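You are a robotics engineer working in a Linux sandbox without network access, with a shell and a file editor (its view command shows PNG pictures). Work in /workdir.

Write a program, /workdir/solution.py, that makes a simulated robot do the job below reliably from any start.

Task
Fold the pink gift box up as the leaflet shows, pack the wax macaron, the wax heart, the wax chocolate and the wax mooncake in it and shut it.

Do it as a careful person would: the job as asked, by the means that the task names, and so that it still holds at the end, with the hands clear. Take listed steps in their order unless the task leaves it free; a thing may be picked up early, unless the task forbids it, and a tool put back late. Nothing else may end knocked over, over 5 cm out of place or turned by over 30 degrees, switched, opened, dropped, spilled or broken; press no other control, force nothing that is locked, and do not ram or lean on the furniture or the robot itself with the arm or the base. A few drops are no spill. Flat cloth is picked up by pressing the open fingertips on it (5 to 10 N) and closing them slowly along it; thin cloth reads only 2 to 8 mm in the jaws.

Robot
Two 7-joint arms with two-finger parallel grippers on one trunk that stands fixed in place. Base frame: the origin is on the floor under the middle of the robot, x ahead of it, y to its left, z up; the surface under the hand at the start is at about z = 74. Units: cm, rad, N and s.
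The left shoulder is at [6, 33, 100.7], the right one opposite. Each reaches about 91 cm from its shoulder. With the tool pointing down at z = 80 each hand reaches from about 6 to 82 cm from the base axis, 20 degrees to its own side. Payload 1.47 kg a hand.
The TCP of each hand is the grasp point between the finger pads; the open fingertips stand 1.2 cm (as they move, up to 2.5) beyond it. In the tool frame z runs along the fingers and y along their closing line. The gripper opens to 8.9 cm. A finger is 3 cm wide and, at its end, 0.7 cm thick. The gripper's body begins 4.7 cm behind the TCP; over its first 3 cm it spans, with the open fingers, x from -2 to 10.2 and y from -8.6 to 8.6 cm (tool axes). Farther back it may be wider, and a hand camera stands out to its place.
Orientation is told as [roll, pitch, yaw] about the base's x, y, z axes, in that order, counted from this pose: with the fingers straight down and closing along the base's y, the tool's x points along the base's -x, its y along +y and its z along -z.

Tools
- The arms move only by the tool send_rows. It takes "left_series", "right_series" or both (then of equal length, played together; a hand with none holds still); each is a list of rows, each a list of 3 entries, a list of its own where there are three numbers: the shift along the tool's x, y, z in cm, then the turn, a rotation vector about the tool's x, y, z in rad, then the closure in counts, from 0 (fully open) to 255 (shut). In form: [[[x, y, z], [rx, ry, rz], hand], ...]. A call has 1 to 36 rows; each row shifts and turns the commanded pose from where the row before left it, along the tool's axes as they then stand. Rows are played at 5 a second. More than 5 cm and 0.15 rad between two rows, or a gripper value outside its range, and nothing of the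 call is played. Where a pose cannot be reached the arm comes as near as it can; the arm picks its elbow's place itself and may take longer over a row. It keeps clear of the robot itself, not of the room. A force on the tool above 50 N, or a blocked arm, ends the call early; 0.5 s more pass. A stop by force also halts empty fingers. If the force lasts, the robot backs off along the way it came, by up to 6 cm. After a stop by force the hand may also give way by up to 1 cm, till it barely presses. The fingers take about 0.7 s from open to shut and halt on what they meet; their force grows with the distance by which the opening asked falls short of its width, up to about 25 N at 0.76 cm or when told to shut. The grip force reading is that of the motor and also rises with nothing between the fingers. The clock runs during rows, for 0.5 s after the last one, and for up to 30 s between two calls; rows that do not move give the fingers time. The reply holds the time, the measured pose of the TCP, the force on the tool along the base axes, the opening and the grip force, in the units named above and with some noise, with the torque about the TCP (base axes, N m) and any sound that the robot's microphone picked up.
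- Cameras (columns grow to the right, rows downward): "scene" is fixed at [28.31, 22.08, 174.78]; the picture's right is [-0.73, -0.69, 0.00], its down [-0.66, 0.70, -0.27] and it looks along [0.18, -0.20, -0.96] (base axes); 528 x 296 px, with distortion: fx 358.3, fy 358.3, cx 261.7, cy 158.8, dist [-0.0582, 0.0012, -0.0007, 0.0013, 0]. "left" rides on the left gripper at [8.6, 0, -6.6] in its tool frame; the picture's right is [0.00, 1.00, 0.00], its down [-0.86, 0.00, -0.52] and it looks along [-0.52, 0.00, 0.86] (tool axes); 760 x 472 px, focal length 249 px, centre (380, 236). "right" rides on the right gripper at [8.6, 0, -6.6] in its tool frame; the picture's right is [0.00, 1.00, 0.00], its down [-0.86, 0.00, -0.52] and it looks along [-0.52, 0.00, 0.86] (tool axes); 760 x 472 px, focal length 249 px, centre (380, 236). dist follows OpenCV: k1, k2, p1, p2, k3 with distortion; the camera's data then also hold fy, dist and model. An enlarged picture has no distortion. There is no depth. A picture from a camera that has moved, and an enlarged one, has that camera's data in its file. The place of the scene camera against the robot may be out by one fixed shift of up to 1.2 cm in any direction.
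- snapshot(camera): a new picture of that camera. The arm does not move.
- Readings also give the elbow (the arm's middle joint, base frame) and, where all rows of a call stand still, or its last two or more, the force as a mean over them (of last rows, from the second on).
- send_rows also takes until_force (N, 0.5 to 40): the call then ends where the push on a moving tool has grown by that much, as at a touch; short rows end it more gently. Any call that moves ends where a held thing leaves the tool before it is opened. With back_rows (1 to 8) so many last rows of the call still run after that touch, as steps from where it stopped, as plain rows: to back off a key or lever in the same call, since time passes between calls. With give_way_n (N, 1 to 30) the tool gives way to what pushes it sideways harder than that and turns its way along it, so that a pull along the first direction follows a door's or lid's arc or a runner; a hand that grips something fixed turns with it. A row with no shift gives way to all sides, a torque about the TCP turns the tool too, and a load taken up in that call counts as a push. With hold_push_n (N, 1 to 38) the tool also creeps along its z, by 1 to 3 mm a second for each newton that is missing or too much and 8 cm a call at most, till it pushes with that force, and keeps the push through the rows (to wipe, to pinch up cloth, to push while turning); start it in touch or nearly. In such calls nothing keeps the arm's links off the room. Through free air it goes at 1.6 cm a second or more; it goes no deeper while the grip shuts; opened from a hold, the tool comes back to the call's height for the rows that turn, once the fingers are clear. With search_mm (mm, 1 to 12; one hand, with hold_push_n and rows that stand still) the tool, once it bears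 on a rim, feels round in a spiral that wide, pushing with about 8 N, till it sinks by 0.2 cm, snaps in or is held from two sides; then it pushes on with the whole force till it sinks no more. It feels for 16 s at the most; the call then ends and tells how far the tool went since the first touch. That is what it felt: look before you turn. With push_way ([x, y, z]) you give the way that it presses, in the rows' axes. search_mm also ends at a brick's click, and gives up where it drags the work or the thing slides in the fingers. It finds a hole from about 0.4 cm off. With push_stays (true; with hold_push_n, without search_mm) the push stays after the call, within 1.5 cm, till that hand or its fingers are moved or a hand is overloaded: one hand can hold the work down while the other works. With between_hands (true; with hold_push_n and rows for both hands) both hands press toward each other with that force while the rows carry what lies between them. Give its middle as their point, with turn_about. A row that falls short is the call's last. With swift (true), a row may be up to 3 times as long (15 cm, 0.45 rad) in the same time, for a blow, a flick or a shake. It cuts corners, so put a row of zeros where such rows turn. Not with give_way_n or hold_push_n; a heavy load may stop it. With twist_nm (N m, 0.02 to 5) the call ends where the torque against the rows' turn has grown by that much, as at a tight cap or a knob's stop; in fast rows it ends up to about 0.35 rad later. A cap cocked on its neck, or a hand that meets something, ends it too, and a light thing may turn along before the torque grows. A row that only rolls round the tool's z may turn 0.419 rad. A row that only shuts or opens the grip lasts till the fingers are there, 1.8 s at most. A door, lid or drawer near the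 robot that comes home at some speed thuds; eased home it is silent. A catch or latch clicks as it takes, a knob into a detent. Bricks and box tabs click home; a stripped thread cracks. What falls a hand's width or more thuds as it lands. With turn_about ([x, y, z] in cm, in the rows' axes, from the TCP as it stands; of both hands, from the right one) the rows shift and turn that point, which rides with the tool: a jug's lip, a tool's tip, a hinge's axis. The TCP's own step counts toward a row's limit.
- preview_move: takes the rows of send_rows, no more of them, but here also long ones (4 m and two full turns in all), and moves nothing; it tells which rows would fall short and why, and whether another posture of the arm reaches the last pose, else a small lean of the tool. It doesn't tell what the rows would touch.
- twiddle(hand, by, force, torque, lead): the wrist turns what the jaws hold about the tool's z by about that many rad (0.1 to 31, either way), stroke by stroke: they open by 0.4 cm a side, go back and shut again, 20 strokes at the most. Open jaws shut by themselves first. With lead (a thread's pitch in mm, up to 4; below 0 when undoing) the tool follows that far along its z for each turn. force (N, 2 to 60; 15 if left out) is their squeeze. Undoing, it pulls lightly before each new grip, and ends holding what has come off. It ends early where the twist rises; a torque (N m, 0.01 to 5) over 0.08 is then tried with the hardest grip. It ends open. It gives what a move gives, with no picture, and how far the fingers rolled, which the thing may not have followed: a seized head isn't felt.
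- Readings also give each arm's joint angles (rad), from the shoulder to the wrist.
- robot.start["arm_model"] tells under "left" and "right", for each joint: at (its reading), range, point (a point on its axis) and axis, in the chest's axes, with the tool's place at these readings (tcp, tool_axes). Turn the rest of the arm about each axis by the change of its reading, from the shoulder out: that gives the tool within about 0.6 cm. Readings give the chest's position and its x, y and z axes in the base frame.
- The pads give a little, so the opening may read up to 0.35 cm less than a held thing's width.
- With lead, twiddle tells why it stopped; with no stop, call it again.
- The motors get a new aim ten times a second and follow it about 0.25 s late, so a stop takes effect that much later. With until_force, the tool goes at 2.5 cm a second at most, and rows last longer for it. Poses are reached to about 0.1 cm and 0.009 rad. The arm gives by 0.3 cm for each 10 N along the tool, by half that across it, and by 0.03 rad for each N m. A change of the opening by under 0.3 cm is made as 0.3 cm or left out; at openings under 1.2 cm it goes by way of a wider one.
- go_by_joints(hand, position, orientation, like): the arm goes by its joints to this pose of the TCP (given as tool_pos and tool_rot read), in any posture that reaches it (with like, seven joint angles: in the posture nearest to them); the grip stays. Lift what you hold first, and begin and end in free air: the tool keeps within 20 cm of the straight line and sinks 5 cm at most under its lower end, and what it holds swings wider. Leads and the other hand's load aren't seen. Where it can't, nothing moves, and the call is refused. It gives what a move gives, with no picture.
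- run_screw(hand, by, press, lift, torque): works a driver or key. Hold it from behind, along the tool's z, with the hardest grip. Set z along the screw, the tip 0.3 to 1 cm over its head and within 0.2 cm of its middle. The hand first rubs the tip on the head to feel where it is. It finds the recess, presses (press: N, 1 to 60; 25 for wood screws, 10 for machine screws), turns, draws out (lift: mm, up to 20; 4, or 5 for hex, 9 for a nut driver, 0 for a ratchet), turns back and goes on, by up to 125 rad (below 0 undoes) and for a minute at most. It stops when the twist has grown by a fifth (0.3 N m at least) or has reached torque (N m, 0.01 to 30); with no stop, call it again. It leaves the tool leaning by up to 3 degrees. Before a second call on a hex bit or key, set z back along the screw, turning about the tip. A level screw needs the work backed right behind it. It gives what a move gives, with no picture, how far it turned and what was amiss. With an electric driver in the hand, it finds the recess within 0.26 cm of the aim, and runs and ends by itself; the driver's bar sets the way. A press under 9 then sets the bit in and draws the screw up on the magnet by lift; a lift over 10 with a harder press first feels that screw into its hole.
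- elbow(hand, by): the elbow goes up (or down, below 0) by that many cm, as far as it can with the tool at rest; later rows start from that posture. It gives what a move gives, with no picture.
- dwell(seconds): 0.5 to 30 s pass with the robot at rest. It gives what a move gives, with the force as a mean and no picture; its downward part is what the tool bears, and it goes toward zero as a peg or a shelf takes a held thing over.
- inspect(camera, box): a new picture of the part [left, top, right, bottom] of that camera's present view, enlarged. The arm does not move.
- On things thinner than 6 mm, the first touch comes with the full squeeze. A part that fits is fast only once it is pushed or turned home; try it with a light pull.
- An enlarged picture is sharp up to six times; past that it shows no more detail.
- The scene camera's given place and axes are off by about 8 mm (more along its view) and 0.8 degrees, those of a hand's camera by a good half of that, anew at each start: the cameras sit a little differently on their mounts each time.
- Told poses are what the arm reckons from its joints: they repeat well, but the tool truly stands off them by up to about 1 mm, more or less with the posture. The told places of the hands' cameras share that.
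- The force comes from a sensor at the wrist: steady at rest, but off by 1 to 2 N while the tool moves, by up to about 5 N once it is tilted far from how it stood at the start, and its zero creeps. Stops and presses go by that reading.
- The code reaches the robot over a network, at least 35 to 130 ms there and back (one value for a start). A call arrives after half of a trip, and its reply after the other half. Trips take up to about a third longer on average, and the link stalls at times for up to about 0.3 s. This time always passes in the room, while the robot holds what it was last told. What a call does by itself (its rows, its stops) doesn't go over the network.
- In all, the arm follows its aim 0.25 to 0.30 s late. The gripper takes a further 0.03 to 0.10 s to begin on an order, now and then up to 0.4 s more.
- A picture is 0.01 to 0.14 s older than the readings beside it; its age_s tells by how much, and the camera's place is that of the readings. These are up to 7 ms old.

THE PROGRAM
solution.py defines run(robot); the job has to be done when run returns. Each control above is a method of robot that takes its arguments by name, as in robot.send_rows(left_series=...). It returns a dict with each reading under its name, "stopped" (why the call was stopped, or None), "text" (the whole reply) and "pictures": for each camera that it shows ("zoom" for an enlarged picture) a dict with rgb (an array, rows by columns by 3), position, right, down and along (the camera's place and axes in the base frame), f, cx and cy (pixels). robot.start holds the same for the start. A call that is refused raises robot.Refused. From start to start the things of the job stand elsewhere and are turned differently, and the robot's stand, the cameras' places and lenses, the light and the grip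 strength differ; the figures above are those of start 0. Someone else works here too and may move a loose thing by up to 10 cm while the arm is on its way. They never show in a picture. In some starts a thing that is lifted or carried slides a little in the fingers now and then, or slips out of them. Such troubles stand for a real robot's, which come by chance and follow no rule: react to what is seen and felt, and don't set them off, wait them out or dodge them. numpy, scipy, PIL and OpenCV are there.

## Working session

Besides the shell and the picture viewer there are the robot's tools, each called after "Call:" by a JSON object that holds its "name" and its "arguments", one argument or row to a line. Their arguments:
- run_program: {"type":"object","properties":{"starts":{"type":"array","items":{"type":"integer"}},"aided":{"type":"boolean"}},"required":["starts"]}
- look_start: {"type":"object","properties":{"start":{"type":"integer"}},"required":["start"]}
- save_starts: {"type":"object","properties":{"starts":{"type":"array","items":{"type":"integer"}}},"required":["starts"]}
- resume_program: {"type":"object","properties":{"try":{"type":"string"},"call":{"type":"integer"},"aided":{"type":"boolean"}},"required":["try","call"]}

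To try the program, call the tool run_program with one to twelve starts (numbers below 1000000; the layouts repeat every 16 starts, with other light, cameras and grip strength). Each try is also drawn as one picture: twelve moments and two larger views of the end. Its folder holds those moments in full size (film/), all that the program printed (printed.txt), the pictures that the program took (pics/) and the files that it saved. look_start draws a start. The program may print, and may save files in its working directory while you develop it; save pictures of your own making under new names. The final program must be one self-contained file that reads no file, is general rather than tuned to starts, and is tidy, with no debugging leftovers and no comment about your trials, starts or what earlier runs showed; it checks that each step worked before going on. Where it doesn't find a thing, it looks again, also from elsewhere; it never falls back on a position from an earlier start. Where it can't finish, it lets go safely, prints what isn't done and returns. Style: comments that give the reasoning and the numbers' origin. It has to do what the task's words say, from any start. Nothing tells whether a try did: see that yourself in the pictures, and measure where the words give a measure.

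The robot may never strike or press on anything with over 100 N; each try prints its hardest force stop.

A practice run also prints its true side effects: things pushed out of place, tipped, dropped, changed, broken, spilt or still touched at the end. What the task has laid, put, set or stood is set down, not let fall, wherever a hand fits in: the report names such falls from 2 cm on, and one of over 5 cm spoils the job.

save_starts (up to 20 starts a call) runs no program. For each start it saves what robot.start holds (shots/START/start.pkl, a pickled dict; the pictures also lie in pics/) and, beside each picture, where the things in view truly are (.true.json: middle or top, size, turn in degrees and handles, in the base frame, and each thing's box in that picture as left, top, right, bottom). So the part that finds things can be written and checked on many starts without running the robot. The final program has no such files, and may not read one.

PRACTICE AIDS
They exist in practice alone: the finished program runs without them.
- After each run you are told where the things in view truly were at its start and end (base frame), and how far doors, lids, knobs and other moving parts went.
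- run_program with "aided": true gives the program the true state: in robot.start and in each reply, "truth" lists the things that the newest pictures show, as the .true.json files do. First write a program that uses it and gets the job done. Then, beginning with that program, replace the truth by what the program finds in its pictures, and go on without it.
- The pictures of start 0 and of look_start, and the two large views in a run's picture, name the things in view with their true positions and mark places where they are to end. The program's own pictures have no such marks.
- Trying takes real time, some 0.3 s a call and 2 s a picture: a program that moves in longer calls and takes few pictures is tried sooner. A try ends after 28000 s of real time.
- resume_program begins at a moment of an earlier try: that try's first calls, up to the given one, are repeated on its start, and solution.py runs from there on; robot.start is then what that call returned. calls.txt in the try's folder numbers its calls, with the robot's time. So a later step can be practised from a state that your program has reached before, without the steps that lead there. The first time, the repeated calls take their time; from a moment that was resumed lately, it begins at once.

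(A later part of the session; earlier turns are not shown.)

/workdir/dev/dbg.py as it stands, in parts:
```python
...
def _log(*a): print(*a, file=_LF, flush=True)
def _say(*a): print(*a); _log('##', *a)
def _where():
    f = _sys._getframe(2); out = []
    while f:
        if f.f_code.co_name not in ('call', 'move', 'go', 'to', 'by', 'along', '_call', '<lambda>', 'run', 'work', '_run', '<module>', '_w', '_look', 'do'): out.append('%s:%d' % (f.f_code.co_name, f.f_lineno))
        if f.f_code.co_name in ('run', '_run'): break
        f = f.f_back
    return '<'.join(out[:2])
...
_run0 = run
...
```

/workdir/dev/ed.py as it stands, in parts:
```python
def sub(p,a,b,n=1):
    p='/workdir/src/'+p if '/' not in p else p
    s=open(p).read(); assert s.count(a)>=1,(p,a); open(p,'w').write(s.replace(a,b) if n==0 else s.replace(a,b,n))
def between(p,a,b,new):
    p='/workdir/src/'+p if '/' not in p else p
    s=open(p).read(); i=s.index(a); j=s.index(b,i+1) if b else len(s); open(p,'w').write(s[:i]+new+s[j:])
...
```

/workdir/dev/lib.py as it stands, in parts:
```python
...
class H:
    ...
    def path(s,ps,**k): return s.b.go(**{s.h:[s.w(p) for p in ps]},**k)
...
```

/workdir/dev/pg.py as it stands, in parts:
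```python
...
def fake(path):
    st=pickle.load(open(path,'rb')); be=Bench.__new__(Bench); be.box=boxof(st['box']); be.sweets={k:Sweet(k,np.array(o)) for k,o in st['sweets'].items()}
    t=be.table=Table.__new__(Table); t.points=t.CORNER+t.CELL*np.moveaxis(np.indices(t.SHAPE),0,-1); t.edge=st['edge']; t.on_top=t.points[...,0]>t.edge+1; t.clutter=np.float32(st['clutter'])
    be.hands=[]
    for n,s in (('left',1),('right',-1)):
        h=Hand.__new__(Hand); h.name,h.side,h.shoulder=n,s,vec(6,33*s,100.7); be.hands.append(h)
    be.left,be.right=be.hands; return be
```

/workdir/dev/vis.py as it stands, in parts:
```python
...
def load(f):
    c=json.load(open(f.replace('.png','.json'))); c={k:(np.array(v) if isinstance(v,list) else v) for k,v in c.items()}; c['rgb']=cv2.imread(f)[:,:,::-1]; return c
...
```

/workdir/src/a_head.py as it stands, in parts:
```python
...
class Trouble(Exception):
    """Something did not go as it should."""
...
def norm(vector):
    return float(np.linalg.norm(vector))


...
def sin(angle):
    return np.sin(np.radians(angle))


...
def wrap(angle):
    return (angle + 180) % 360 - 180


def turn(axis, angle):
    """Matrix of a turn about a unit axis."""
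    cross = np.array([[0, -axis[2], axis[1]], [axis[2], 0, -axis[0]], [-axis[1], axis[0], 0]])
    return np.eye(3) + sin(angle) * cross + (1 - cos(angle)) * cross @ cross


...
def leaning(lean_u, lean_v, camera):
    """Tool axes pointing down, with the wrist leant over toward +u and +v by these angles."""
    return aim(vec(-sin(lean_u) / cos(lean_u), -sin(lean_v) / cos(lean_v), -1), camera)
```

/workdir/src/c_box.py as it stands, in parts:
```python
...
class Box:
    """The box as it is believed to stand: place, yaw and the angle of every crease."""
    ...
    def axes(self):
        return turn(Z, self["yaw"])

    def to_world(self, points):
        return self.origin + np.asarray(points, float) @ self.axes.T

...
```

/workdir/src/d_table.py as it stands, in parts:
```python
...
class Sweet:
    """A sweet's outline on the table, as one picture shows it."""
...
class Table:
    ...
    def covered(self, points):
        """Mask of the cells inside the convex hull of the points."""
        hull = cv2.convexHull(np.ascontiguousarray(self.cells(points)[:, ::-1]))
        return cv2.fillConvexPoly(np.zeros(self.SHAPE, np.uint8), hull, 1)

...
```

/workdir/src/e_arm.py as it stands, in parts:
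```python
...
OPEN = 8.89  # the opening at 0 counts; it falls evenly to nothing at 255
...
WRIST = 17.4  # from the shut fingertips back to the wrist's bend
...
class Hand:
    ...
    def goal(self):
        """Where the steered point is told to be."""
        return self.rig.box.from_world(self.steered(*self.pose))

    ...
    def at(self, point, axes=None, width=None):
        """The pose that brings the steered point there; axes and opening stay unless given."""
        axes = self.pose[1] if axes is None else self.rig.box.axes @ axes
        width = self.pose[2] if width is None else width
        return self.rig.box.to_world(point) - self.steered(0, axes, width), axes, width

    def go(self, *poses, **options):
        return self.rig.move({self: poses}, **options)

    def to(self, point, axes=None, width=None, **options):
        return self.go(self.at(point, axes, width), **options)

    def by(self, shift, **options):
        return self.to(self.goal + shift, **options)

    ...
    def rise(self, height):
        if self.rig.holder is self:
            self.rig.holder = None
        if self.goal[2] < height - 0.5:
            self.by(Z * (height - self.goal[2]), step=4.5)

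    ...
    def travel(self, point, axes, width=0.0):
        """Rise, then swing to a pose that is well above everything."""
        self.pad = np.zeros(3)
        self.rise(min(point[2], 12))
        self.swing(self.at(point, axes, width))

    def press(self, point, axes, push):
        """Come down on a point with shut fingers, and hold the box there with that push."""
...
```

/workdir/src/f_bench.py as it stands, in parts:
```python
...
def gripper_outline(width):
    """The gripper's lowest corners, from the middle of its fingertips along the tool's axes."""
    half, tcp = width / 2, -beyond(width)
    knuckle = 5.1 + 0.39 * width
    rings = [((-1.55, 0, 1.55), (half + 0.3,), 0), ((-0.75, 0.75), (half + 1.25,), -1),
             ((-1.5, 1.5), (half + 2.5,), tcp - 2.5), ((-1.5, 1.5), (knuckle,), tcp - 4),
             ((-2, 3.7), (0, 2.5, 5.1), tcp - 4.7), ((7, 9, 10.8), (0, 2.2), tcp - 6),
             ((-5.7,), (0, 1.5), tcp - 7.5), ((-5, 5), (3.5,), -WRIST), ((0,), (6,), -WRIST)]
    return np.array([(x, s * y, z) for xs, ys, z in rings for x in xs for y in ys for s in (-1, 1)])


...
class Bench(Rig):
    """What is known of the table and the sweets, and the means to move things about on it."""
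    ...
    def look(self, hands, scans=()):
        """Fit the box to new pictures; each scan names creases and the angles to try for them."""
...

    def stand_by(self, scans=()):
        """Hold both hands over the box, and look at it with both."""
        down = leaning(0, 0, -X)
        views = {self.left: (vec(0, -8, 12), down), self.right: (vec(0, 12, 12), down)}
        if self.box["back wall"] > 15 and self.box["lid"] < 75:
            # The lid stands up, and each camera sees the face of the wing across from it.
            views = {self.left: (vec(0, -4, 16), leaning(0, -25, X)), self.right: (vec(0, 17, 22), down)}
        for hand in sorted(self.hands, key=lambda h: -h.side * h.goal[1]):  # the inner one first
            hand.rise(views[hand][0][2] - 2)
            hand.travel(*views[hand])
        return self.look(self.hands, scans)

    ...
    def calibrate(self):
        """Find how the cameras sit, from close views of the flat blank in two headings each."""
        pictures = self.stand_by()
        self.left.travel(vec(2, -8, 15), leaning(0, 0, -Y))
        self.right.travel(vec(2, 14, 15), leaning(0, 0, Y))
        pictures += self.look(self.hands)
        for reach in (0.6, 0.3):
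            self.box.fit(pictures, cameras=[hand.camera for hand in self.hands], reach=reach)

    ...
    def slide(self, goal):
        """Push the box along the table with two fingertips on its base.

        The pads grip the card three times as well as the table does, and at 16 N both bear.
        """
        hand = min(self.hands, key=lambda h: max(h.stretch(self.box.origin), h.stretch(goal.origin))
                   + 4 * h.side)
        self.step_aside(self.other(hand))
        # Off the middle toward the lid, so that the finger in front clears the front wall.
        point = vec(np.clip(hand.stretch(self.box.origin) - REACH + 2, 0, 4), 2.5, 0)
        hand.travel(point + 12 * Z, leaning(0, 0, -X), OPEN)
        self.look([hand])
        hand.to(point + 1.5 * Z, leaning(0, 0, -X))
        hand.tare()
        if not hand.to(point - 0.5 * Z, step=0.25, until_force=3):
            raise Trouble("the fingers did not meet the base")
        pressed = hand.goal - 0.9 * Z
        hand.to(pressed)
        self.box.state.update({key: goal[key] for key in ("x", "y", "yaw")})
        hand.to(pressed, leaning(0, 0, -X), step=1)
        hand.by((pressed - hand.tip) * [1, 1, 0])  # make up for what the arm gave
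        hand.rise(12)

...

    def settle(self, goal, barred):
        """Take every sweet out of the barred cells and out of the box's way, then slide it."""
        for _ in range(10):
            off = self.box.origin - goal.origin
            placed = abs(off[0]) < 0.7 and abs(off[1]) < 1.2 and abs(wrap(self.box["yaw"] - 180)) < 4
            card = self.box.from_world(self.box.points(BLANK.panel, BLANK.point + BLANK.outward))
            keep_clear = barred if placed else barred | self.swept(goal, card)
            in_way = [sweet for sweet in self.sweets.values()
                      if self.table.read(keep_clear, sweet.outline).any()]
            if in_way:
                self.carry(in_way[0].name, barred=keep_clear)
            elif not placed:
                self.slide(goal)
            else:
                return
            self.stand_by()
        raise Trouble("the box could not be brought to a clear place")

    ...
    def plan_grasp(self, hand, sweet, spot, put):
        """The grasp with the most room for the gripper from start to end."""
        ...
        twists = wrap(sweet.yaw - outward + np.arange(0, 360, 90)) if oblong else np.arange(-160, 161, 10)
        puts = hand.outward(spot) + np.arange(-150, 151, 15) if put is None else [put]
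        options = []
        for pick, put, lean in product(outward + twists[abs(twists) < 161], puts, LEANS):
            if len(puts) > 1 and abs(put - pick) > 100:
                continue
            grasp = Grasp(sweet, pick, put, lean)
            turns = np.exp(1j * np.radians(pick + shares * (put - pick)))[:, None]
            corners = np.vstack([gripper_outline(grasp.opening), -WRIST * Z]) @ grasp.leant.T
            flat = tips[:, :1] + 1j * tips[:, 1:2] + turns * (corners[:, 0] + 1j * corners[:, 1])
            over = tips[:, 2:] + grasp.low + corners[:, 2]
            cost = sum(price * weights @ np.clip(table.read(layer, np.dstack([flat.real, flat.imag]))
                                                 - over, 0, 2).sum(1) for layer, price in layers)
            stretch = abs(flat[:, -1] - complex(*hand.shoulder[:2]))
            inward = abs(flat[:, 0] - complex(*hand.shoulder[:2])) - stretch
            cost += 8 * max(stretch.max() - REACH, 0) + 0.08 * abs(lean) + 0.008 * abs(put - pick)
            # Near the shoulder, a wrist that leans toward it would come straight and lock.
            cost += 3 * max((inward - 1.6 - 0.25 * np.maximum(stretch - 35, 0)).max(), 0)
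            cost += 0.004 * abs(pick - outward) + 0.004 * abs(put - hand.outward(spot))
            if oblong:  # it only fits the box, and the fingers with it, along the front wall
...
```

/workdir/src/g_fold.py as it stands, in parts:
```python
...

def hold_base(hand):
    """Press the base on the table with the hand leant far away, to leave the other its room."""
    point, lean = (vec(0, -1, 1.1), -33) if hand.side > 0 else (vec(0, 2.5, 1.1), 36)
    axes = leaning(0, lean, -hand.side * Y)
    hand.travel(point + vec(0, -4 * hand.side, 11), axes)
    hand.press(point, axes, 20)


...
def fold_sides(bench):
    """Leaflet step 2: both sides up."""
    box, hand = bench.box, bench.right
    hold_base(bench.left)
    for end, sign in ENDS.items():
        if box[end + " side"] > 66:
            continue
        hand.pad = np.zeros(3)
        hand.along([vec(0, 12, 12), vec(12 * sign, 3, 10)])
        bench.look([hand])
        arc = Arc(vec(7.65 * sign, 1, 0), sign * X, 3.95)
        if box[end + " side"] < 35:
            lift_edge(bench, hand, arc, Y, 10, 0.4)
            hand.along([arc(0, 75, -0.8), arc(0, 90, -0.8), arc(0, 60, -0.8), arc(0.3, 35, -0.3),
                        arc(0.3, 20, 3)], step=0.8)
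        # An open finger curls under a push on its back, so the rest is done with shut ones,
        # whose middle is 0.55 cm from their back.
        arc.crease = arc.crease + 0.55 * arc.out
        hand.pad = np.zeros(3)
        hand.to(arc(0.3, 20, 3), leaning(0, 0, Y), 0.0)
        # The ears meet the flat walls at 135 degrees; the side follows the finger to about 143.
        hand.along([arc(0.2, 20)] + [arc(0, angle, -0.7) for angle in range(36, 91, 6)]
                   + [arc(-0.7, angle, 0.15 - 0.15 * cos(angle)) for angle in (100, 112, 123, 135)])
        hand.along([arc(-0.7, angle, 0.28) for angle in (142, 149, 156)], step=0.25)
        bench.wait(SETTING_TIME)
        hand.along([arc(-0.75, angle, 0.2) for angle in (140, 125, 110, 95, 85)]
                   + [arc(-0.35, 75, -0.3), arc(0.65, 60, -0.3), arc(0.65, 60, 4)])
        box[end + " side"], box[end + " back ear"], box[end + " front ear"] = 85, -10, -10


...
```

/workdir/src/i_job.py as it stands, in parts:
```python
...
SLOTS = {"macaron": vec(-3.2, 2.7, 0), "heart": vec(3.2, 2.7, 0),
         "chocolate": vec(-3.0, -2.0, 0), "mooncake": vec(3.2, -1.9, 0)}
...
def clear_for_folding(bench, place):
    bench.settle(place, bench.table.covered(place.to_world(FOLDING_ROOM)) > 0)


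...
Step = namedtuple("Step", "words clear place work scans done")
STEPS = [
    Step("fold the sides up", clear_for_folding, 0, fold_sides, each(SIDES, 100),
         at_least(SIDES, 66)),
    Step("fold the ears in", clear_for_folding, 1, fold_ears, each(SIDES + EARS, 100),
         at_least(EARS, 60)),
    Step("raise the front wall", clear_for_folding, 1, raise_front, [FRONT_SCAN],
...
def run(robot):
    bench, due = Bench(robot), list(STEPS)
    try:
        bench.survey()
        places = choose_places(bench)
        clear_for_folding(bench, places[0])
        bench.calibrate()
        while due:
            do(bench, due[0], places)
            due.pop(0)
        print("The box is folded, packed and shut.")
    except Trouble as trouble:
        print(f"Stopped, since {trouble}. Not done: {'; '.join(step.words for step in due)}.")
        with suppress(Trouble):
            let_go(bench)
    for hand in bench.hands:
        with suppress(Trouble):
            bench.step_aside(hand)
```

```bash
cd /workdir; cat src/b_picture.py src/c_box.py; cat dev/dbg.py dev/mk.sh dev/rs.py
```

```text
# ---------------------------------------------------------------------------- pictures

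class Camera:
    """What is learnt about one hand camera: its colour cast and how it sits on its mount."""

    def __init__(self):
        self.grey = None  # the table top's red, green and blue in this camera
        self.mount = np.zeros(6)  # shift along and turn about the picture's own axes


class Picture:
    """A hand-camera picture, its colours given as log ratios against the grey table top.

    Such ratios hardly change with the light, with shadows or with the camera's colour cast.
    """

    def __init__(self, shot, camera):
        self.camera = camera
        self.told_place = np.array(shot["position"], float)
        self.told_axes = np.column_stack([shot["right"], shot["down"], shot["along"]])
        self.focal, self.centre = shot["f"], vec(shot["cx"], shot["cy"])
        rgb = cv2.GaussianBlur(np.array(shot["rgb"], np.float32), (0, 0), 0.8) + 4
        self.size = vec(rgb.shape[1], rgb.shape[0])
        if camera.grey is None:
            camera.grey = self.table_colour(rgb)
        rgb /= camera.grey
        self.red = np.log(rgb[..., 0] / rgb[..., 1])
        self.blue = np.log(rgb[..., 2] / rgb[..., 1])
        self.light = np.log(rgb[..., 1])
        self.flush = rgb[..., 0] - rgb[..., 1]  # linear in the pixels, so its edges are unbiased
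        # The card reads red 0.35, blue 0.04, and up to red 0.6 in the shade of its own walls.
        self.pink = np.clip(np.minimum.reduce([
            self.red / 0.3, (0.8 - self.red) / 0.15, (0.22 - abs(self.blue - 0.04)) / 0.1]), 0, 1)
        # The table's colour keeps within 0.01 of its mean; floor and paper are 0.1 or more off.
        self.bare = np.float32((np.hypot(self.red, self.blue) < 0.055) & (self.light > -0.9))
        self.finger = np.float32((self.light < -0.9) & (self.red < 0.17))
        self.bare[-60:], self.finger[-50:] = 0, 1  # the gripper's own grey body fills these rows

    def table_colour(self, rgb):
        """Median of the colourless pixels where the hands work, which is mostly bare table."""
        x, y = np.meshgrid(np.arange(46, 66, 0.5), np.arange(-42, 42, 0.5))
        pixels = self.project(np.column_stack([x.ravel(), y.ravel(), np.full(x.size, TABLE)]))
        pixels = pixels[self.shows(pixels)].astype(int)
        colours = rgb[pixels[:, 1], pixels[:, 0]]
        ratios = np.log(colours[:, [0, 2]] / colours[:, [1]])
        plain = (abs(ratios) < 0.22).all(1) & (colours[:, 1] > 0.5 * np.median(colours[:, 1]))
        green = np.median(colours[plain, 1])
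        red, blue = np.exp(np.median(ratios[plain], 0))
        return np.float32([red, 1, blue]) * green

    @property
    def place(self):
        return self.told_place + self.told_axes @ self.camera.mount[:3]

    @property
    def axes(self):
        return self.told_axes @ Rotation.from_rotvec(self.camera.mount[3:], True).as_matrix()

    def project(self, points):
        local = (points - self.place) @ self.axes
        return self.centre + self.focal * local[..., :2] / np.maximum(local[..., 2:], 1e-3)

    def rays(self, pixels):
        plane = (pixels - self.centre) / self.focal
        return np.column_stack([plane, np.ones(len(plane))]) @ self.axes.T

    def ground(self, pixels, height):
        """Where the pixels' rays meet the level plane at that height over the table."""
        rays = self.rays(pixels)
        reach = (TABLE + height - self.place[2]) / np.minimum(rays[:, 2:], -1e-3)
        return (self.place + rays * reach)[:, :2]

    def shows(self, pixels, margin=2):
        return ((pixels >= margin) & (pixels < self.size - 1 - margin)).all(-1)

    @staticmethod
    def read(layer, pixels):
        return map_coordinates(layer, [pixels[..., 1], pixels[..., 0]], order=1, prefilter=False)


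# ---------------------------------------------------------------------------- the box

def mirrored(half):
    return half + [(-u, v) for u, v in reversed(half)]


def blank_panels():
    """name: (parent, point on its crease, way from the crease into the panel, outline).

    All in the flat blank's u and v, measured in enlarged pictures of it.
    """
    panels = {
        "base": (None, None, None, mirrored([(7.65, -5.9), (7.65, 5.9)])),
        "front wall": ("base", (0, -5.9), (0, -1), mirrored([(7.8, -5.9), (7.8, -9.8)])),
        "wall top": ("front wall", (0, -9.8), (0, -1), mirrored([(7.4, -9.8), (7.4, -10.5)])),
        "inner wall": ("wall top", (0, -10.5), (0, -1), mirrored(
            [(7.4, -10.5), (7.15, -14.2), (5.9, -14.2), (5.8, -14.5), (2.7, -14.5), (2.6, -14.2)])),
        "back wall": ("base", (0, 5.9), (0, 1), mirrored([(7.7, 5.9), (7.7, 9.8)])),
        "lid": ("back wall", (0, 9.8), (0, 1), mirrored([(7.25, 9.8), (7.25, 20.65)])),
        "flap": ("lid", (0, 20.65), (0, 1), mirrored([(6.8, 20.65), (5.6, 23.8)])),
    }
    wing = [(7.25, 10.4), (7.9, 10.55), (8.5, 11.0), (9.15, 11.75), (9.75, 12.65), (10.37, 13.95),
            (10.37, 18.85), (7.25, 20.05)]
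    for name, s in (("near", 1), ("far", -1)):
        side = [(7.65, -5.6), (11.6, -5.6), (11.6, 5.6), (7.65, 5.6)]
        panels[name + " side"] = ("base", (s * 7.65, 0), (s, 0), [(s * u, v) for u, v in side])
        panels[name + " wing"] = ("lid", (s * 7.25, 0), (s, 0), [(s * u, v) for u, v in wing])
        for end, e, tip in (("back", 1, 10.3), ("front", -1, 10.6)):
            ear = [(7.97, 5.6), (11.42, 5.6), (11.42, tip - 2.05), (10.45, tip), (7.97, tip)]
            panels[f"{name} {end} ear"] = (
                name + " side", (0, e * 5.6), (0, e), [(s * u, e * v) for u, v in ear])
    return panels


PANELS = blank_panels()
NAMES = list(PANELS)
HALF = 0.15  # half the card's thickness; the creases lie in its middle


class Blank:
    """The flat blank as a raster of panel numbers, with points along its panels' edges."""

    CELL, CORNER = 0.05, vec(-13, -16)

    def __init__(self):
        self.raster = np.full((820, 520), -1, np.int16)
        for number, panel in enumerate(PANELS.values()):
            outline = np.round((np.array(panel[3]) - self.CORNER) / self.CELL).astype(np.int32)
            cv2.fillPoly(self.raster, [outline], number)
        rows = []
        for number, panel in enumerate(PANELS.values()):
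            outline = np.array(panel[3], float)
            sense = np.sign(cv2.contourArea(np.float32(outline), oriented=True))
            for a, b in zip(outline, np.roll(outline, -1, 0)):
                count = int(norm(b - a) / 0.45)
                outward = sense * unit([b[1] - a[1], a[0] - b[0]])
                rows += [[number, *(a + (b - a) * (i + 0.5) / count), *outward] for i in range(count)]
        rows = np.array(rows)
        self.panel, self.point, self.outward = rows[:, 0].astype(int), rows[:, 1:3], rows[:, 3:]
        corners = [(n, *corner) for n, panel in enumerate(PANELS.values()) for corner in panel[3]]
        self.corner_panel, self.corner = np.int32(corners)[:, 0], np.array(corners)[:, 1:]
        self.cut = self.panel_at(self.point + 0.1 * self.outward) < 0
        grid = np.mgrid[-11:11.1:1.8, -13.6:24:1.8].reshape(2, -1).T
        self.inside = grid[self.panel_at(grid) >= 0]

    def panel_at(self, points):
        cells = np.round(np.clip((points - self.CORNER) / self.CELL, 0, [519, 819])).astype(int)
        return self.raster[cells[..., 1], cells[..., 0]]


BLANK = Blank()


class Box:
    """The box as it is believed to stand: place, yaw and the angle of every crease."""

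    def __init__(self, x, y, yaw):
        self.state = dict.fromkeys(NAMES[1:], 0.0) | {"x": x, "y": y, "yaw": yaw}

    def __getitem__(self, key):
        return self.state[key]

    def __setitem__(self, key, value):
        self.state[key] = float(value)

    @property
    def origin(self):
        return vec(self["x"], self["y"], TABLE)

    @property
    def axes(self):
        return turn(Z, self["yaw"])

    def to_world(self, points):
        return self.origin + np.asarray(points, float) @ self.axes.T

    def from_world(self, points):
        return (points - self.origin) @ self.axes

    def placings(self):
        """Per panel the turn and shift that take flat (u, v, off its middle) to the world."""
        placed = {"base": (self.axes, self.origin + HALF * Z)}
        for name in NAMES[1:]:
            parent, point, way, _ = PANELS[name]
            axes, shift = placed[parent]
            folded = axes @ turn(vec(way[1], -way[0], 0), self[name])
            placed[name] = folded, shift + (axes - folded) @ vec(*point, 0)
        return tuple(map(np.array, zip(*placed.values())))

    def points(self, panel, flat, off=0.0):
        axes, shifts = self.placings()
        local = np.column_stack([flat, np.broadcast_to(off, len(flat))])
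        return np.einsum("nij,nj->ni", axes[panel], local) + shifts[panel]

    def blocked(self, picture, pixels, depth=np.inf, but=-1):
        """Which of the pixels show a panel, other than `but`, nearer than that depth."""
        rays, place = picture.rays(pixels), picture.place
        hit = np.zeros(len(pixels), bool)
        for number, (axes, shift) in enumerate(zip(*self.placings())):
            start, way = (place - shift) @ axes, rays @ axes
            slope = np.where(abs(way[:, 2]) < 1e-6, 1e-6, way[:, 2])
            enter, leave = np.sort((vec(-HALF, HALF)[:, None] - start[2]) / slope, 0)
            # A ray that runs along inside the card is tried where it passes the panel's middle.
            middle = BLANK.corner[BLANK.corner_panel == number].mean(0)
            passing = np.clip(way[:, :2] @ (middle - start[:2]) / (way ** 2).sum(1), enter, leave)
            for far in (enter, passing, leave):
                on = BLANK.panel_at(start[:2] + far[:, None] * way[:, :2]) == number
                hit |= on & (far > 0) & (far < depth) & (but != number)
        return hit

    def edges(self, picture, reach, panels=None):
        """Look for the panels' edges in a picture, within `reach` cm of where they should be.

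        An edge can be seen where the pink ends: against the background, or at the card's
        black and white cut face. Returns those edge points and what was found for each.
        """
        keep = np.isin(BLANK.panel, range(len(NAMES)) if panels is None else panels)
        panel, flat, outward = BLANK.panel[keep], BLANK.point[keep], BLANK.outward[keep]
        normals = self.placings()[0][panel][:, :, 2]
        middle = self.points(panel, flat)
        face = HALF * np.sign(((picture.place - middle) * normals).sum(1))
        pixel = picture.project(self.points(panel, flat, face))
        along = picture.project(self.points(panel, flat + 0.1 * outward[:, ::-1] * [1, -1], face))
        across = (along - pixel)[:, ::-1] * [1, -1]
        across /= np.linalg.norm(across, axis=1, keepdims=True) + 1e-9
        inner = picture.project(self.points(panel, flat - 0.6 * outward, face))
        room = ((pixel - inner) * across).sum(1)
        across *= np.sign(room)[:, None]
        cut_width = ((picture.project(self.points(panel, flat, -face)) - pixel) * across).sum(1)
        depth = (middle - picture.place) @ picture.axes[:, 2]
        on_cut = BLANK.cut[keep] & (cut_width > 2.5)
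        on_outline = ~self.blocked(picture, pixel + 3 * across)
        seen = (on_cut | on_outline) & (abs(room) > 2) & (depth > 3) & picture.shows(pixel, 8)
        seen &= ~self.blocked(picture, pixel - 1.5 * across, depth - 0.4, panel)
        seen &= picture.read(picture.finger, pixel - 3 * across) < 0.3
        panel, flat, face, pixel, across, depth = (
            a[seen] for a in (panel, flat, face, pixel, across, depth))

        scale = picture.focal / depth  # pixels to the cm
        steps = np.maximum(reach * scale, 1.5)[:, None] * np.linspace(-1, 1, 25)

        def line(layer, offsets):
            return picture.read(layer, pixel[:, None] + offsets[..., None] * across[:, None])

        def fall(offsets):
            return line(picture.flush, offsets - 1) - line(picture.flush, offsets + 1)

        ends = (line(picture.pink, steps - 2.5) > 0.6) & (line(picture.pink, steps + 2) < 0.55)
        strength = np.where(ends, fall(steps), 0) * np.linspace(1, 0.6, 13)[abs(np.arange(-12, 13))]
        best = strength.argmax(1)
        near = steps[np.arange(len(best)), best, None] + np.linspace(-1.5, 1.5, 7)
        weight = np.maximum(fall(near), 0) ** 2 + 1e-9
        offset = (near * weight).sum(1) / weight.sum(1)
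        return {"panel": panel, "flat": flat, "face": face, "across": across, "scale": scale,
                "target": pixel + offset[:, None] * across, "offset": offset,
                "found": (strength.max(1) > 0.03) & (abs(offset) < steps[:, -1] + 0.5)}

    def support(self, pictures):
        """The share of the edge points that should be visible and are found."""
        found = np.concatenate([self.edges(p, 0.25)["found"] for p in pictures])
        return found.sum() / (len(found) + 4)

    def overlap(self, picture):
        """By how many pixels the pink outweighs the rest within the model's silhouette."""
        pixels = picture.project(self.points(BLANK.corner_panel, BLANK.corner))
        pixels = np.int32(np.round(np.clip(pixels, -3000, 3000)))
        mask = np.zeros(picture.pink.shape, np.uint8)
        for number in range(len(NAMES)):
            cv2.fillPoly(mask, [pixels[BLANK.corner_panel == number]], 1)
        mask = mask > 0
        return (2 * picture.pink[mask] - 1) @ (1 - picture.finger[mask])

    def fit(self, pictures, creases=(), cameras=(), reach=1.0):
        """Move the model onto the edges in the pictures by robust Gauss-Newton steps.

        Place and yaw are free, and so are the creases and camera mounts named. Other creases
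        may give a little, unless they are still flat.
        """
        # Each unknown comes with the size of change that is to be expected of it.
        unknowns = [(self.state, "x", 1), (self.state, "y", 1), (self.state, "yaw", 3)]
        unknowns += [(self.state, name, 10 if name in creases else 1.5)
                     for name in NAMES[1:] if name in creases or self[name]]
        unknowns += [(camera.mount, i, 0.3) for camera in cameras for i in range(6)]
        spread = vec(*(size for _, _, size in unknowns))
        first = vec(*(store[key] for store, key, _ in unknowns))
        for reach in np.geomspace(reach, 0.25, 6):
            matches = [(p, self.edges(p, reach)) for p in pictures]

            def misses():
                return np.concatenate([
                    ((p.project(self.points(m["panel"], m["flat"], m["face"])) - m["target"])
                     * m["across"]).sum(1)[m["found"]] for p, m in matches])

            miss, slopes = misses(), []
            for store, key, size in unknowns:
                store[key] += 0.01 * size
                slopes.append((misses() - miss) / 0.01)
                store[key] -= 0.01 * size
            slopes = np.array(slopes).T
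            moved = (vec(*(store[key] for store, key, _ in unknowns)) - first) / spread
            step = np.zeros(len(unknowns))
            for slack in (12 * reach, 6 * reach, 4 * reach):  # pixels
                weighted = slopes.T / (1 + ((miss + slopes @ step) / slack) ** 2) ** 2
                step = -np.linalg.solve(weighted @ slopes + 4 * np.eye(len(step)),
                                        weighted @ miss + 4 * moved)
            for (store, key, size), change in zip(unknowns, step):
                store[key] += change * size
        return self.support(pictures)

    def scan(self, pictures, creases, options):
        """Give the creases that row of angles which suits silhouettes and edges best.

        Where the pictures do not tell, the row nearest to the believed angles wins.
        """
        panels = [i for i, name in enumerate(NAMES) if {name, PANELS[name][0]} & set(creases)]
        believed = vec(*(self[name] for name in creases))

        def score(angles):
            self.state.update(zip(creases, angles))
            found = np.concatenate([self.edges(p, 0.3, panels)["found"] for p in pictures])
            return (found.sum() - 0.6 * len(found) + sum(map(self.overlap, pictures)) / 50
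                    - 0.15 * min(norm(angles - believed), 30))

        self.state.update(zip(creases, max(options, key=score)))

    def search(self, pictures, span, swing):
        """Coarse search for place and yaw: pink on the panels and none just around them."""
        inside = self.points(BLANK.panel_at(BLANK.inside), BLANK.inside)
        ring = self.points(BLANK.panel, BLANK.point + 1.2 * BLANK.outward)[BLANK.cut][::3]
        shifts = np.mgrid[-span:span + 0.1, -span:span + 0.1, 0:1].reshape(3, -1, 1).transpose(1, 2, 0)
        yaws = self["yaw"] + np.arange(-swing, swing + 0.1, 4)
        score = np.zeros((len(yaws), len(shifts)))
        for picture in pictures:
            outside = ring[~self.blocked(picture, picture.project(ring))]
            for points, sign in ((inside, 1), (outside, -0.5)):
                local = self.from_world(points)
                for i, yaw in enumerate(yaws):
                    pixels = picture.project(self.origin + local @ turn(Z, yaw).T + shifts)
                    score[i] += sign * picture.read(picture.pink, pixels).sum(1)
        i, j = np.unravel_index(score.argmax(), score.shape)
        self["x"], self["y"] = (self.origin + shifts[j, 0])[:2]
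        self["yaw"] = yaws[i]



# ======================= debugging (not part of the final program)
import json as _json, sys as _sys, time as _time, pickle as _pickle, traceback as _tb
np.set_printoptions(precision=2, suppress=True, linewidth=220)
_TH = {}; _LF = open('log.txt', 'w'); _N = [0]
_MAP = {n: 'pink gift box ' + n.replace('near', 'right').replace('far', 'left').replace('wing', 'lid wing').replace('flap', 'lid flap') for n in NAMES[1:]}
def _ab(n): return ''.join(w[0] for w in n.split()) if ' ' in n else n[:3]
def _log(*a): print(*a, file=_LF, flush=True)
def _say(*a): print(*a); _log('##', *a)
def _where():
    f = _sys._getframe(2); out = []
    while f:
        if f.f_code.co_name not in ('call', 'move', 'go', 'to', 'by', 'along', '_call', '<lambda>', 'run', 'work', '_run', '<module>', '_w', '_look', 'do'): out.append('%s:%d' % (f.f_code.co_name, f.f_lineno))
        if f.f_code.co_name in ('run', '_run'): break
        f = f.f_back
    return '<'.join(out[:2])
class _Proxy:
    def __init__(s, r): s.r = r; s.start = r.start; s.Refused = r.Refused; s.bench = None
    def __getattr__(s, k):
        f = getattr(s.r, k)
        def _w(**a):
            try: r = f(**a)
            except s.r.Refused as e: _say('REFUSED', k, _where(), e); raise
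            _N[0] += 1; fresh = {}
            for t in r.get('truth') or []: _TH[t['name']] = t; fresh[t['name']] = t
            extra = [l[:170] for l in r['text'].split('\n') if not l.startswith(('left_', 'right_', 'clock', 'chest', 'left joints', 'right joints', 'taken', 'stops so', 'hardest')) and 'as much as was asked' not in l]
            b = s.bench
            if 'clock' in r and b:
                old = b.reading; b.reading = r; x = _TH.get('pink gift box')
                _log(_N[0], '%.0f' % r['clock'], _where(), k[:4], *['| %s %s F%s w%.2f' % (h.name[0], h.tip, h.force.round(1), h.read('width')) for h in b.hands],
                     '|', x and (x['centre'][:2], x['yaw'], x['tilt']), ' '.join('%s%d' % (_ab(n), round(fresh[m]['now'])) for n, m in _MAP.items() if m in fresh and abs(fresh[m]['now']) > 1.5), *extra)
                b.reading = old
            else: _log(_N[0], _where(), k, a.get('camera'))
            if [l for l in extra if 'click' not in l]: print('  !', _N[0], _where(), *extra)
            return r
        return _w
_look0 = Bench.look; _LOOKS = []
def _look(self, hands, scans=()):
    before = dict(self.box.state); n0 = _N[0]
    try: P = _look0(self, hands, scans)
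    finally:
        _LOOKS.append(dict(n=n0, hands=[h.name for h in hands], before=before, after=dict(self.box.state), scans=scans, where=_where(), cams={h.name: (h.camera.grey, h.camera.mount.copy()) for h in self.hands}, truth={k: dict(v) for k, v in _TH.items() if 'gift' in k or 'wax' in k}))
        _pickle.dump(_LOOKS, open('looks.pkl', 'wb'))
    b = self.box; x = _TH.get('pink gift box'); f = _say if scans else _log
    f('look', _N[0], _where(), 's%.2f' % b.support(P), vec(b['x'], b['y'], wrap(b['yaw'] - 180)), 'err' if x else '', vec(b['x'] - x['centre'][0], b['y'] - x['centre'][1], wrap(b['yaw'] - x['yaw'])) if x else '',
      ' '.join('%s%d%s' % (_ab(n), round(b[n]), '/%d' % round(_TH[_MAP[n]]['now']) if _MAP[n] in _TH else '') for c, _ in scans for n in c))
    if scans or len(hands) == 2:
        self_state = dict(box=dict(b.state), cams=[(h.camera.grey, h.camera.mount) for h in self.hands], sweets={k: s.outline for k, s in self.sweets.items()}, n=_N[0], edge=self.table.edge, clutter=np.float16(self.table.clutter))
        _pickle.dump(self_state, open('state_%03d.pkl' % _N[0], 'wb'))
    return P
Bench.look = _look
def _wrap(cls, name, fmt):
    f0 = getattr(cls, name) if isinstance(cls, type) else globals()[name]
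    def _w(*a, **k):
        r = f0(*a, **k); fmt(r, *a, **k); return r
    setattr(cls, name, _w) if isinstance(cls, type) else globals().__setitem__(name, _w)
def _sw(self): return ' '.join('%s%s%s' % (k[:3], s.centre.round(1), (s.centre - _TH['wax ' + k]['centre'][:2]).round(1) if 'wax ' + k in _TH else '') for k, s in self.sweets.items())
_wrap(Bench, 'survey', lambda r, s: _say('survey edge', s.table.edge, vec(s.box['x'], s.box['y'], s.box['yaw']), _sw(s)))
_wrap(Bench, 'calibrate', lambda r, s: _log('cal', [h.camera.mount for h in s.hands]))
_wrap(None, 'choose_places', lambda r, s: _say('places', [(p['x'], p['y']) for p in r] and [(float(p['x']), float(p['y'])) for p in r]))
_wrap(Bench, 'plan_grasp', lambda g, s, h, sw, spot, put: _say('plan', _N[0], h.name, sw.name, sw.centre.round(1), '->', spot.round(1), 'pick %d put %d lean %d' % (g.pick, g.put, np.degrees(np.arcsin(g.leant[0, 2])))))
_wrap(Bench, 'carry', lambda r, s, *a, **k: _log('carried', _sw(s)))
_wrap(Bench, 'seek', lambda r, s, n: _say('seek', _N[0], n))
_init0 = Bench.__init__
def _init(self, robot): _init0(self, robot); robot.bench = self
Bench.__init__ = _init
def _restore(bench, st):
    bench.box.state.update(st['box']); bench.sweets = {k: Sweet(k, np.array(o)) for k, o in st['sweets'].items()}
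    for h, (g, m) in zip(bench.hands, st['cams']): h.camera.grey = np.float32(g); h.camera.mount[:] = m
    t = bench.table = Table.__new__(Table); t.points = t.CORNER + t.CELL * np.moveaxis(np.indices(t.SHAPE), 0, -1); t.edge = st['edge']; t.on_top = t.points[..., 0] > t.edge + 1; t.clutter = np.float32(st['clutter'])
def _resume(robot, blob, first, last=99, pre=None):
    import base64, zlib
    bench = Bench(robot); _restore(bench, _pickle.loads(zlib.decompress(base64.b64decode(blob))))
    _N[0] = _BASE
    for h in bench.hands:
        if h.pose[2] < 0.1: h.pose = *h.pose[:2], 0.0
    places = choose_places(bench) if _PLACES is None else [Box(x, y, 180) for x, y in _PLACES]
    if pre: pre(bench)
    try:
        for step in STEPS[first:last + 1]: do(bench, step, places)
    except Trouble as t: _say('STOPPED', t); let_go(bench)
    return bench
def _true(bench, hand):
    bench.picture(hand); x = _TH['pink gift box']; b = bench.box
    b['x'], b['y'], b['yaw'] = x['centre'][0], x['centre'][1], x['yaw']
    for n, m in _MAP.items():
        if m in _TH: b[n] = _TH[m]['now']
def _bench(robot, n):
    import base64, zlib
    bench = Bench(robot); _restore(bench, _pickle.loads(zlib.decompress(base64.b64decode(_BLOB)))); _N[0] = n
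    return bench
_run0 = run
def run(robot):
    t = _time.time(); p = _Proxy(robot)
    try: globals().get('_test', _run0)(p)
    except Exception: _say(_tb.format_exc()[-900:])
    _say('end calls', _N[0], 'clock', p.bench.reading['clock'], 'real %.0f' % (_time.time() - t))
#!/bin/sh
# mk.sh            -> final program;  mk.sh dev/dbg.py [test.py] -> with logging
cd /workdir; cat src/[a-z]_*.py "$@" > solution.py; python3 -m py_compile solution.py; python3 -m pyflakes solution.py 2>/dev/null
#!/usr/bin/env python3
"""rs.py RUN CALL FIRST [LAST] [extra.py]: build a solution that resumes from the state pickled at that call"""
import sys,glob,zlib,base64,re,os,ast
run,st=(sys.argv[1]+':*').split(':')[:2]; run,call,first=int(run),int(sys.argv[2]),int(sys.argv[3]); last=int(sys.argv[4]) if len(sys.argv)>4 else 99
d=glob.glob('/workdir/runs/%03d_start%s'%(run,st))[0]
blob=base64.b64encode(zlib.compress(open(d+'/state_%03d.pkl'%call,'rb').read())).decode()
m=re.search(r'places (\[.*\])',open(d+'/log.txt').read())
extra=open(sys.argv[5]).read() if len(sys.argv)>5 else '_pre = None\n'
open('/workdir/dev/_rs.py','w').write('\n_BASE=%d; _PLACES=%s\n_BLOB=%r\ndef _test(robot):\n    _log("## places", _PLACES); _resume(robot,_BLOB,%d,%d,_pre)\n'%(call,m[1] if m else None,blob,first,last)+extra)
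os.system('sh /workdir/dev/mk.sh dev/dbg.py dev/_rs.py'); print(os.path.basename(d),call)
```

```bash
cd /workdir; cat dev/ed.py dev/pg.py dev/sl.sh; nproc; grep '^##' runs/069_start0/log.txt | cut -c1-200 | head -40
```

```text
def sub(p,a,b,n=1):
    p='/workdir/src/'+p if '/' not in p else p
    s=open(p).read(); assert s.count(a)>=1,(p,a); open(p,'w').write(s.replace(a,b) if n==0 else s.replace(a,b,n))
def between(p,a,b,new):
    p='/workdir/src/'+p if '/' not in p else p
    s=open(p).read(); i=s.index(a); j=s.index(b,i+1) if b else len(s); open(p,'w').write(s[:i]+new+s[j:])
A,B,C,D,E,F,G,H,I='a_head.py b_picture.py c_box.py d_table.py e_arm.py f_bench.py g_fold.py h_lid.py i_job.py'.split()
import sys; sys.path.insert(0,'/workdir/dev')
from lk import *
exec(''.join(open(f).read() for f in sorted(glob.glob('/workdir/src/[e-i]_*.py'))))
def fake(path):
    st=pickle.load(open(path,'rb')); be=Bench.__new__(Bench); be.box=boxof(st['box']); be.sweets={k:Sweet(k,np.array(o)) for k,o in st['sweets'].items()}
    t=be.table=Table.__new__(Table); t.points=t.CORNER+t.CELL*np.moveaxis(np.indices(t.SHAPE),0,-1); t.edge=st['edge']; t.on_top=t.points[...,0]>t.edge+1; t.clutter=np.float32(st['clutter'])
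    be.hands=[]
    for n,s in (('left',1),('right',-1)):
        h=Hand.__new__(Hand); h.name,h.side,h.shoulder=n,s,vec(6,33*s,100.7); be.hands.append(h)
    be.left,be.right=be.hands; return be
#!/bin/sh
# sl.sh RUN FROM TO [hand l|r|b] : compact log
f=$(ls -d /workdir/runs/$(printf %03d ${1%%:*})_start$(echo $1 | grep -q : && echo ${1##*:} || echo "*"))/log.txt
python3 - "$f" $2 $3 ${4:-b} "${5:-}" <<'P'
import sys,re
f,a,b,h,keep=sys.argv[1],int(sys.argv[2]),int(sys.argv[3]),sys.argv[4],sys.argv[5].split(',') if sys.argv[5] else None
n=0
for l in open(f):
    m=re.match(r'(\d+) ',l)
    if m: n=int(m[1])
    if not a<=n<=b or 'snapshot' in l: continue
    p=l.rstrip().split(' | ')
    if len(p)>=4:
        head=p[0].split(); t=p[3]
        t=re.sub(r'\(\[(.*?), (.*?)\], (.*?), (.*?)\)',r'(\1 \2 \3 t\4)',t)
        if keep: t=re.sub(r' ([a-z]+)(-?\d+)(?= |$)',lambda m:m[0] if m[1] in keep else '',t)
        sq=lambda s:re.sub(r'\s+',' ',s).replace('[ ','[').replace(' ]',']')
        print(head[0],head[2].split('<')[0],*([sq(p[1])] if h in'lb' else []),*([sq(p[2])] if h in 'rb' else []),t[:200])
    else: print(l.rstrip()[:230])
P
2
## survey edge 37.75 [ 49.51  -2.04 193.47] mac[52.3 24.7][0.1 0. ] hea[64.3 36. ][-0.3 -0.2] cho[ 62.  -28.6][-0.  0.] moo[ 43.3 -27.6][-0. -0.]
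## places [(47.25, 0.0), (47.25, 0.0), (47.25, 1.0)]
## plan 11 right mooncake [ 43.3 -27.6] -> [ 42.8 -28.8] pick 8 put 6 lean 0
## end calls 182 clock 242.6 real 187
```

```bash
cd /workdir; cat > /tmp/e1.py <<'EOF'
import sys; sys.path.insert(0,'/workdir/dev')
from ed import *
sub(C,'''    def placings(self):''','''    def toward(self, goal, share):
        """The x, y and yaw of a place that share of the way to the goal."""
        x, y, _ = self.origin + share * (goal.origin - self.origin)
        return {"x": x, "y": y, "yaw": self["yaw"] + share * wrap(goal["yaw"] - self["yaw"])}

    def placings(self):''')
sub(F,'''    def stand_by(self''','''    def refine(self, hands):
        """Look in the middle of a step, which cannot go on if the box has been moved."""
        origin, yaw = self.box.origin, self.box["yaw"]
        pictures = self.look(hands)
        if norm(self.box.origin - origin) > 2 or abs(wrap(self.box["yaw"] - yaw)) > 10:
            raise Trouble("the box has been moved")
        return pictures

    def stand_by(self''')
sub(F,"pictures += self.look(self.hands)","pictures += self.refine(self.hands)")
sub(F,"        self.look([hand])\n        hand.to(point + 1.5","        self.refine([hand])\n        hand.to(point + 1.5")
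between(F,"        self.box.state.update({key: goal[key]","    def settle(",'''        # Card turns far more easily while it slides, so every 6 degrees go with one to-and-fro.
        strokes = round(abs(wrap(goal["yaw"] - self.box["yaw"])) / 6)
        shares, poses = np.linspace(0, 1, 8 * strokes + 2), []
        for share, place in [(share, self.box.toward(goal, share)) for share in shares]:
            self.box.state.update(place)
            poses.append(hand.at(pressed + 1.2 * sin(360 * strokes * share) * X, down))
        hand.go(*poses, step=1.2)
        hand.by((pressed - hand.tip) * [1, 1, 0])  # make up for what the arm gave
        hand.rise(12)

    def swept(self, goal, outline):
        """Cells that the outline passes over as the box slides to the goal."""
        places = [Box(**self.box.toward(goal, share)) for share in np.linspace(0, 1, 9)]
        return np.any([self.table.covered(place.to_world(outline)) for place in places], 0)

''')
sub(F,'''        hand.travel(point + 12 * Z, leaning(0, 0, -X), OPEN)''','''        down = leaning(0, 0, -X)
        hand.travel(point + 12 * Z, down, OPEN)''')
sub(F,"hand.to(point + 1.5 * Z, leaning(0, 0, -X))","hand.to(point + 1.5 * Z, down)")
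for f in (G,H): sub(f,"bench.look([","bench.refine([",0)
sub(G,'''def hold_base(hand):''','''def hold_base(bench, hand):''')
sub(G,'''    hand.press(point, axes, 20)''','''    bench.refine([hand])
    hand.press(point, axes, 20)''')
sub(G,"hold_base(bench.","hold_base(bench, bench.",0)
sub(I,'''STEPS = [
''','''STEPS = [
    Step("lay the blank ready", clear_for_folding, 0, Bench.calibrate, (), lambda bench: True),
''')
sub(I,'''        clear_for_folding(bench, places[0])
        bench.calibrate()
''','')
# grasp planning: the jaws are only that wide at the pick
sub(F,'''            corners = np.vstack([gripper_outline(grasp.opening), -WRIST * Z]) @ grasp.leant.T
            flat = tips[:, :1] + 1j * tips[:, 1:2] + turns * (corners[:, 0] + 1j * corners[:, 1])
            over = tips[:, 2:] + grasp.low + corners[:, 2]
''','''            jaws = [gripper_outline(width) for width in (grasp.opening, grasp.width)]
            corners = np.array([jaws[0]] + [jaws[1]] * (len(tips) - 1)) @ grasp.leant.T
            flat = tips[:, :1] + 1j * tips[:, 1:2] + turns * (corners @ [1, 1j, 0])
            over = tips[:, 2:] + grasp.low + corners[..., 2]
''')
sub(F,'''    return np.array([(x, s * y, z) for xs, ys, z in rings for x in xs for y in ys for s in (-1, 1)])''','''    corners = [(x, s * y, z) for xs, ys, z in rings for x in xs for y in ys for s in (-1, 1)]
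    return np.array(corners + [(0, 0, -WRIST)])''')
sub(F,'''"""The gripper's lowest corners, from the middle of its fingertips along the tool's axes."""''','''"""The gripper's lowest corners and, last, the wrist: from the fingertips, in tool axes."""''')
sub('/workdir/dev/dbg.py',"def _say(*a): print(*a); _log('##', *a)","def _say(*a): _log('##', *a)\ndef print(*a): __builtins__['print'](*a) if isinstance(__builtins__, dict) else __builtins__.print(*a)\ndef _loud(*a): print(_N[0], *a); _log('##', *a)")
sub('/workdir/dev/dbg.py',"print('  !', _N[0], _where(), *extra)","_say('  !', _N[0], _where(), *extra)")
sub('/workdir/dev/dbg.py',"except Exception: _say(","except Exception: _loud(")
sub('/workdir/dev/dbg.py',"    _say('end calls'","    _loud('end calls'")
sub('/workdir/dev/dbg.py',"def _log(*a): print(*a, file=_LF, flush=True)","def _log(*a): _LF.write(' '.join(map(str, a)) + '\\n'); _LF.flush()")
sub('/workdir/dev/dbg.py',"def print(*a): __builtins__['print'](*a) if isinstance(__builtins__, dict) else __builtins__.print(*a)\ndef _loud(*a): print(_N[0], *a); _log('##', *a)","def _loud(*a): _sys.stdout.write(' '.join(map(str, (_N[0],) + a)) + '\\n'); _log('##', *a)\nprint = _loud")
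sub('/workdir/dev/dbg.py',"'_look', 'do')","'_look', 'do', 'refine')")
EOF
python3 /tmp/e1.py; sh dev/mk.sh dev/dbg.py
python3 - <<'EOF'
import json,glob
for s in range(16):
    f=glob.glob('/workdir/shots/%d/pics/*scene*.true.json'%s) or glob.glob('/workdir/shots/%d/*scene*.true.json'%s)
    if not f: print(s,'none'); continue
    t=json.load(open(f[0])); t=t if isinstance(t,list) else t.get('things',t)
    print(s,[(x.get('centre'),x.get('yaw')) for x in t if x['name']=='pink gift box'])
EOF
ls runs/069_start1/state*; cat > /tmp/p.py <<'EOF'
import sys; sys.path.insert(0,'/workdir/dev')
from pg import *
for run in ('069_start1','069_start2'):
    fs=sorted(glob.glob('/workdir/runs/%s/state_*.pkl'%run))
    be=[fake(f) for f in fs]; be=[b for b in be if b.box['near wing']>80][0]
    for name,slot in SLOTS.items():
        sw=be.sweets[name]; spot=be.box.to_world(slot)[:2]
        g=be.plan_grasp(be.left,sw,spot,wrap(be.box['yaw']-90))
        print(run,name,sw.centre.round(1),spot.round(1),g.pick,g.put,np.degrees(np.arcsin(g.leant[0,2])).round())
        be.sweets[name]=Sweet(name,(sw.outline-sw.centre)@turn(Z,g.put-g.pick)[:2,:2].T+spot)
EOF
python3 /tmp/p.py
```

```text
0 [([49.5, -2.1, 74.1], -167.0)]
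1 [([43.9, -6.8, 74.1], 168.0)]
2 [([48.9, -6.1, 74.1], 177.0)]
3 [([65.9, -15.4, 74.1], 168.0)]
4 [([59.9, -5.9, 74.1], 150.0)]
5 [([52.0, 1.0, 74.1], -149.0)]
6 [([58.9, 0.7, 74.1], -180.0)]
7 [([59.1, -0.5, 74.1], 164.0)]
8 [([64.3, 4.9, 74.1], -171.0)]
9 [([46.4, 0.0, 74.1], -164.0)]
10 [([55.3, 0.3, 74.1], -147.0)]
11 [([47.4, 8.8, 74.1], 176.0)]
12 [([50.7, 4.9, 74.1], 162.0)]
13 [([47.9, 1.2, 74.1], -166.0)]
14 [([63.1, 4.4, 74.1], 160.0)]
15 [([50.9, 0.7, 74.1], -172.0)]
runs/069_start1/state_025.pkl
runs/069_start1/state_041.pkl
runs/069_start1/state_045.pkl
runs/069_start1/state_049.pkl
runs/069_start1/state_122.pkl
runs/069_start1/state_165.pkl
runs/069_start1/state_216.pkl
runs/069_start1/state_233.pkl
runs/069_start1/state_293.pkl
runs/069_start1/state_348.pkl
runs/069_start1/state_407.pkl
runs/069_start1/state_430.pkl
runs/069_start1/state_452.pkl
runs/069_start1/state_477.pkl
runs/069_start1/state_537.pkl
runs/069_start1/state_563.pkl
runs/069_start1/state_625.pkl
runs/069_start1/state_683.pkl
069_start1 macaron [34.  20.3] [49.3 -2.9] 95.657020837292 93.37012297984586 0.0
069_start1 heart [45.6 23.3] [42.9 -3.2] -43.77451821321048 93.37012297984586 0.0
069_start1 chocolate [40.6 12.3] [48.9  1.8] 97.32445669174194 93.37012297984586 0.0
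069_start1 mooncake [52.9 12.6] [42.7  1.4] 86.49686362357565 93.37012297984586 24.0
069_start2 macaron [53.2 21.7] [55.5 -1.8] 76.51292956513115 92.31174914840176 0.0
069_start2 heart [70.3 13.7] [49.1 -2.1] 133.2738424547989 92.31174914840176 -12.0
069_start2 chocolate [47.3 12.4] [55.1  2.8] 92.7187831401825 92.31174914840176 0.0
069_start2 mooncake [57.6 12.2] [48.9  2.5] -21.99518028063586 92.31174914840176 0.0
```

```bash
cd /workdir; cat > dev/t_slide.py <<'EOF'

def _test(robot):
    del STEPS[1:]
    _run0(robot)
EOF
sh dev/mk.sh dev/dbg.py dev/t_slide.py
```

```text
(no output)
```

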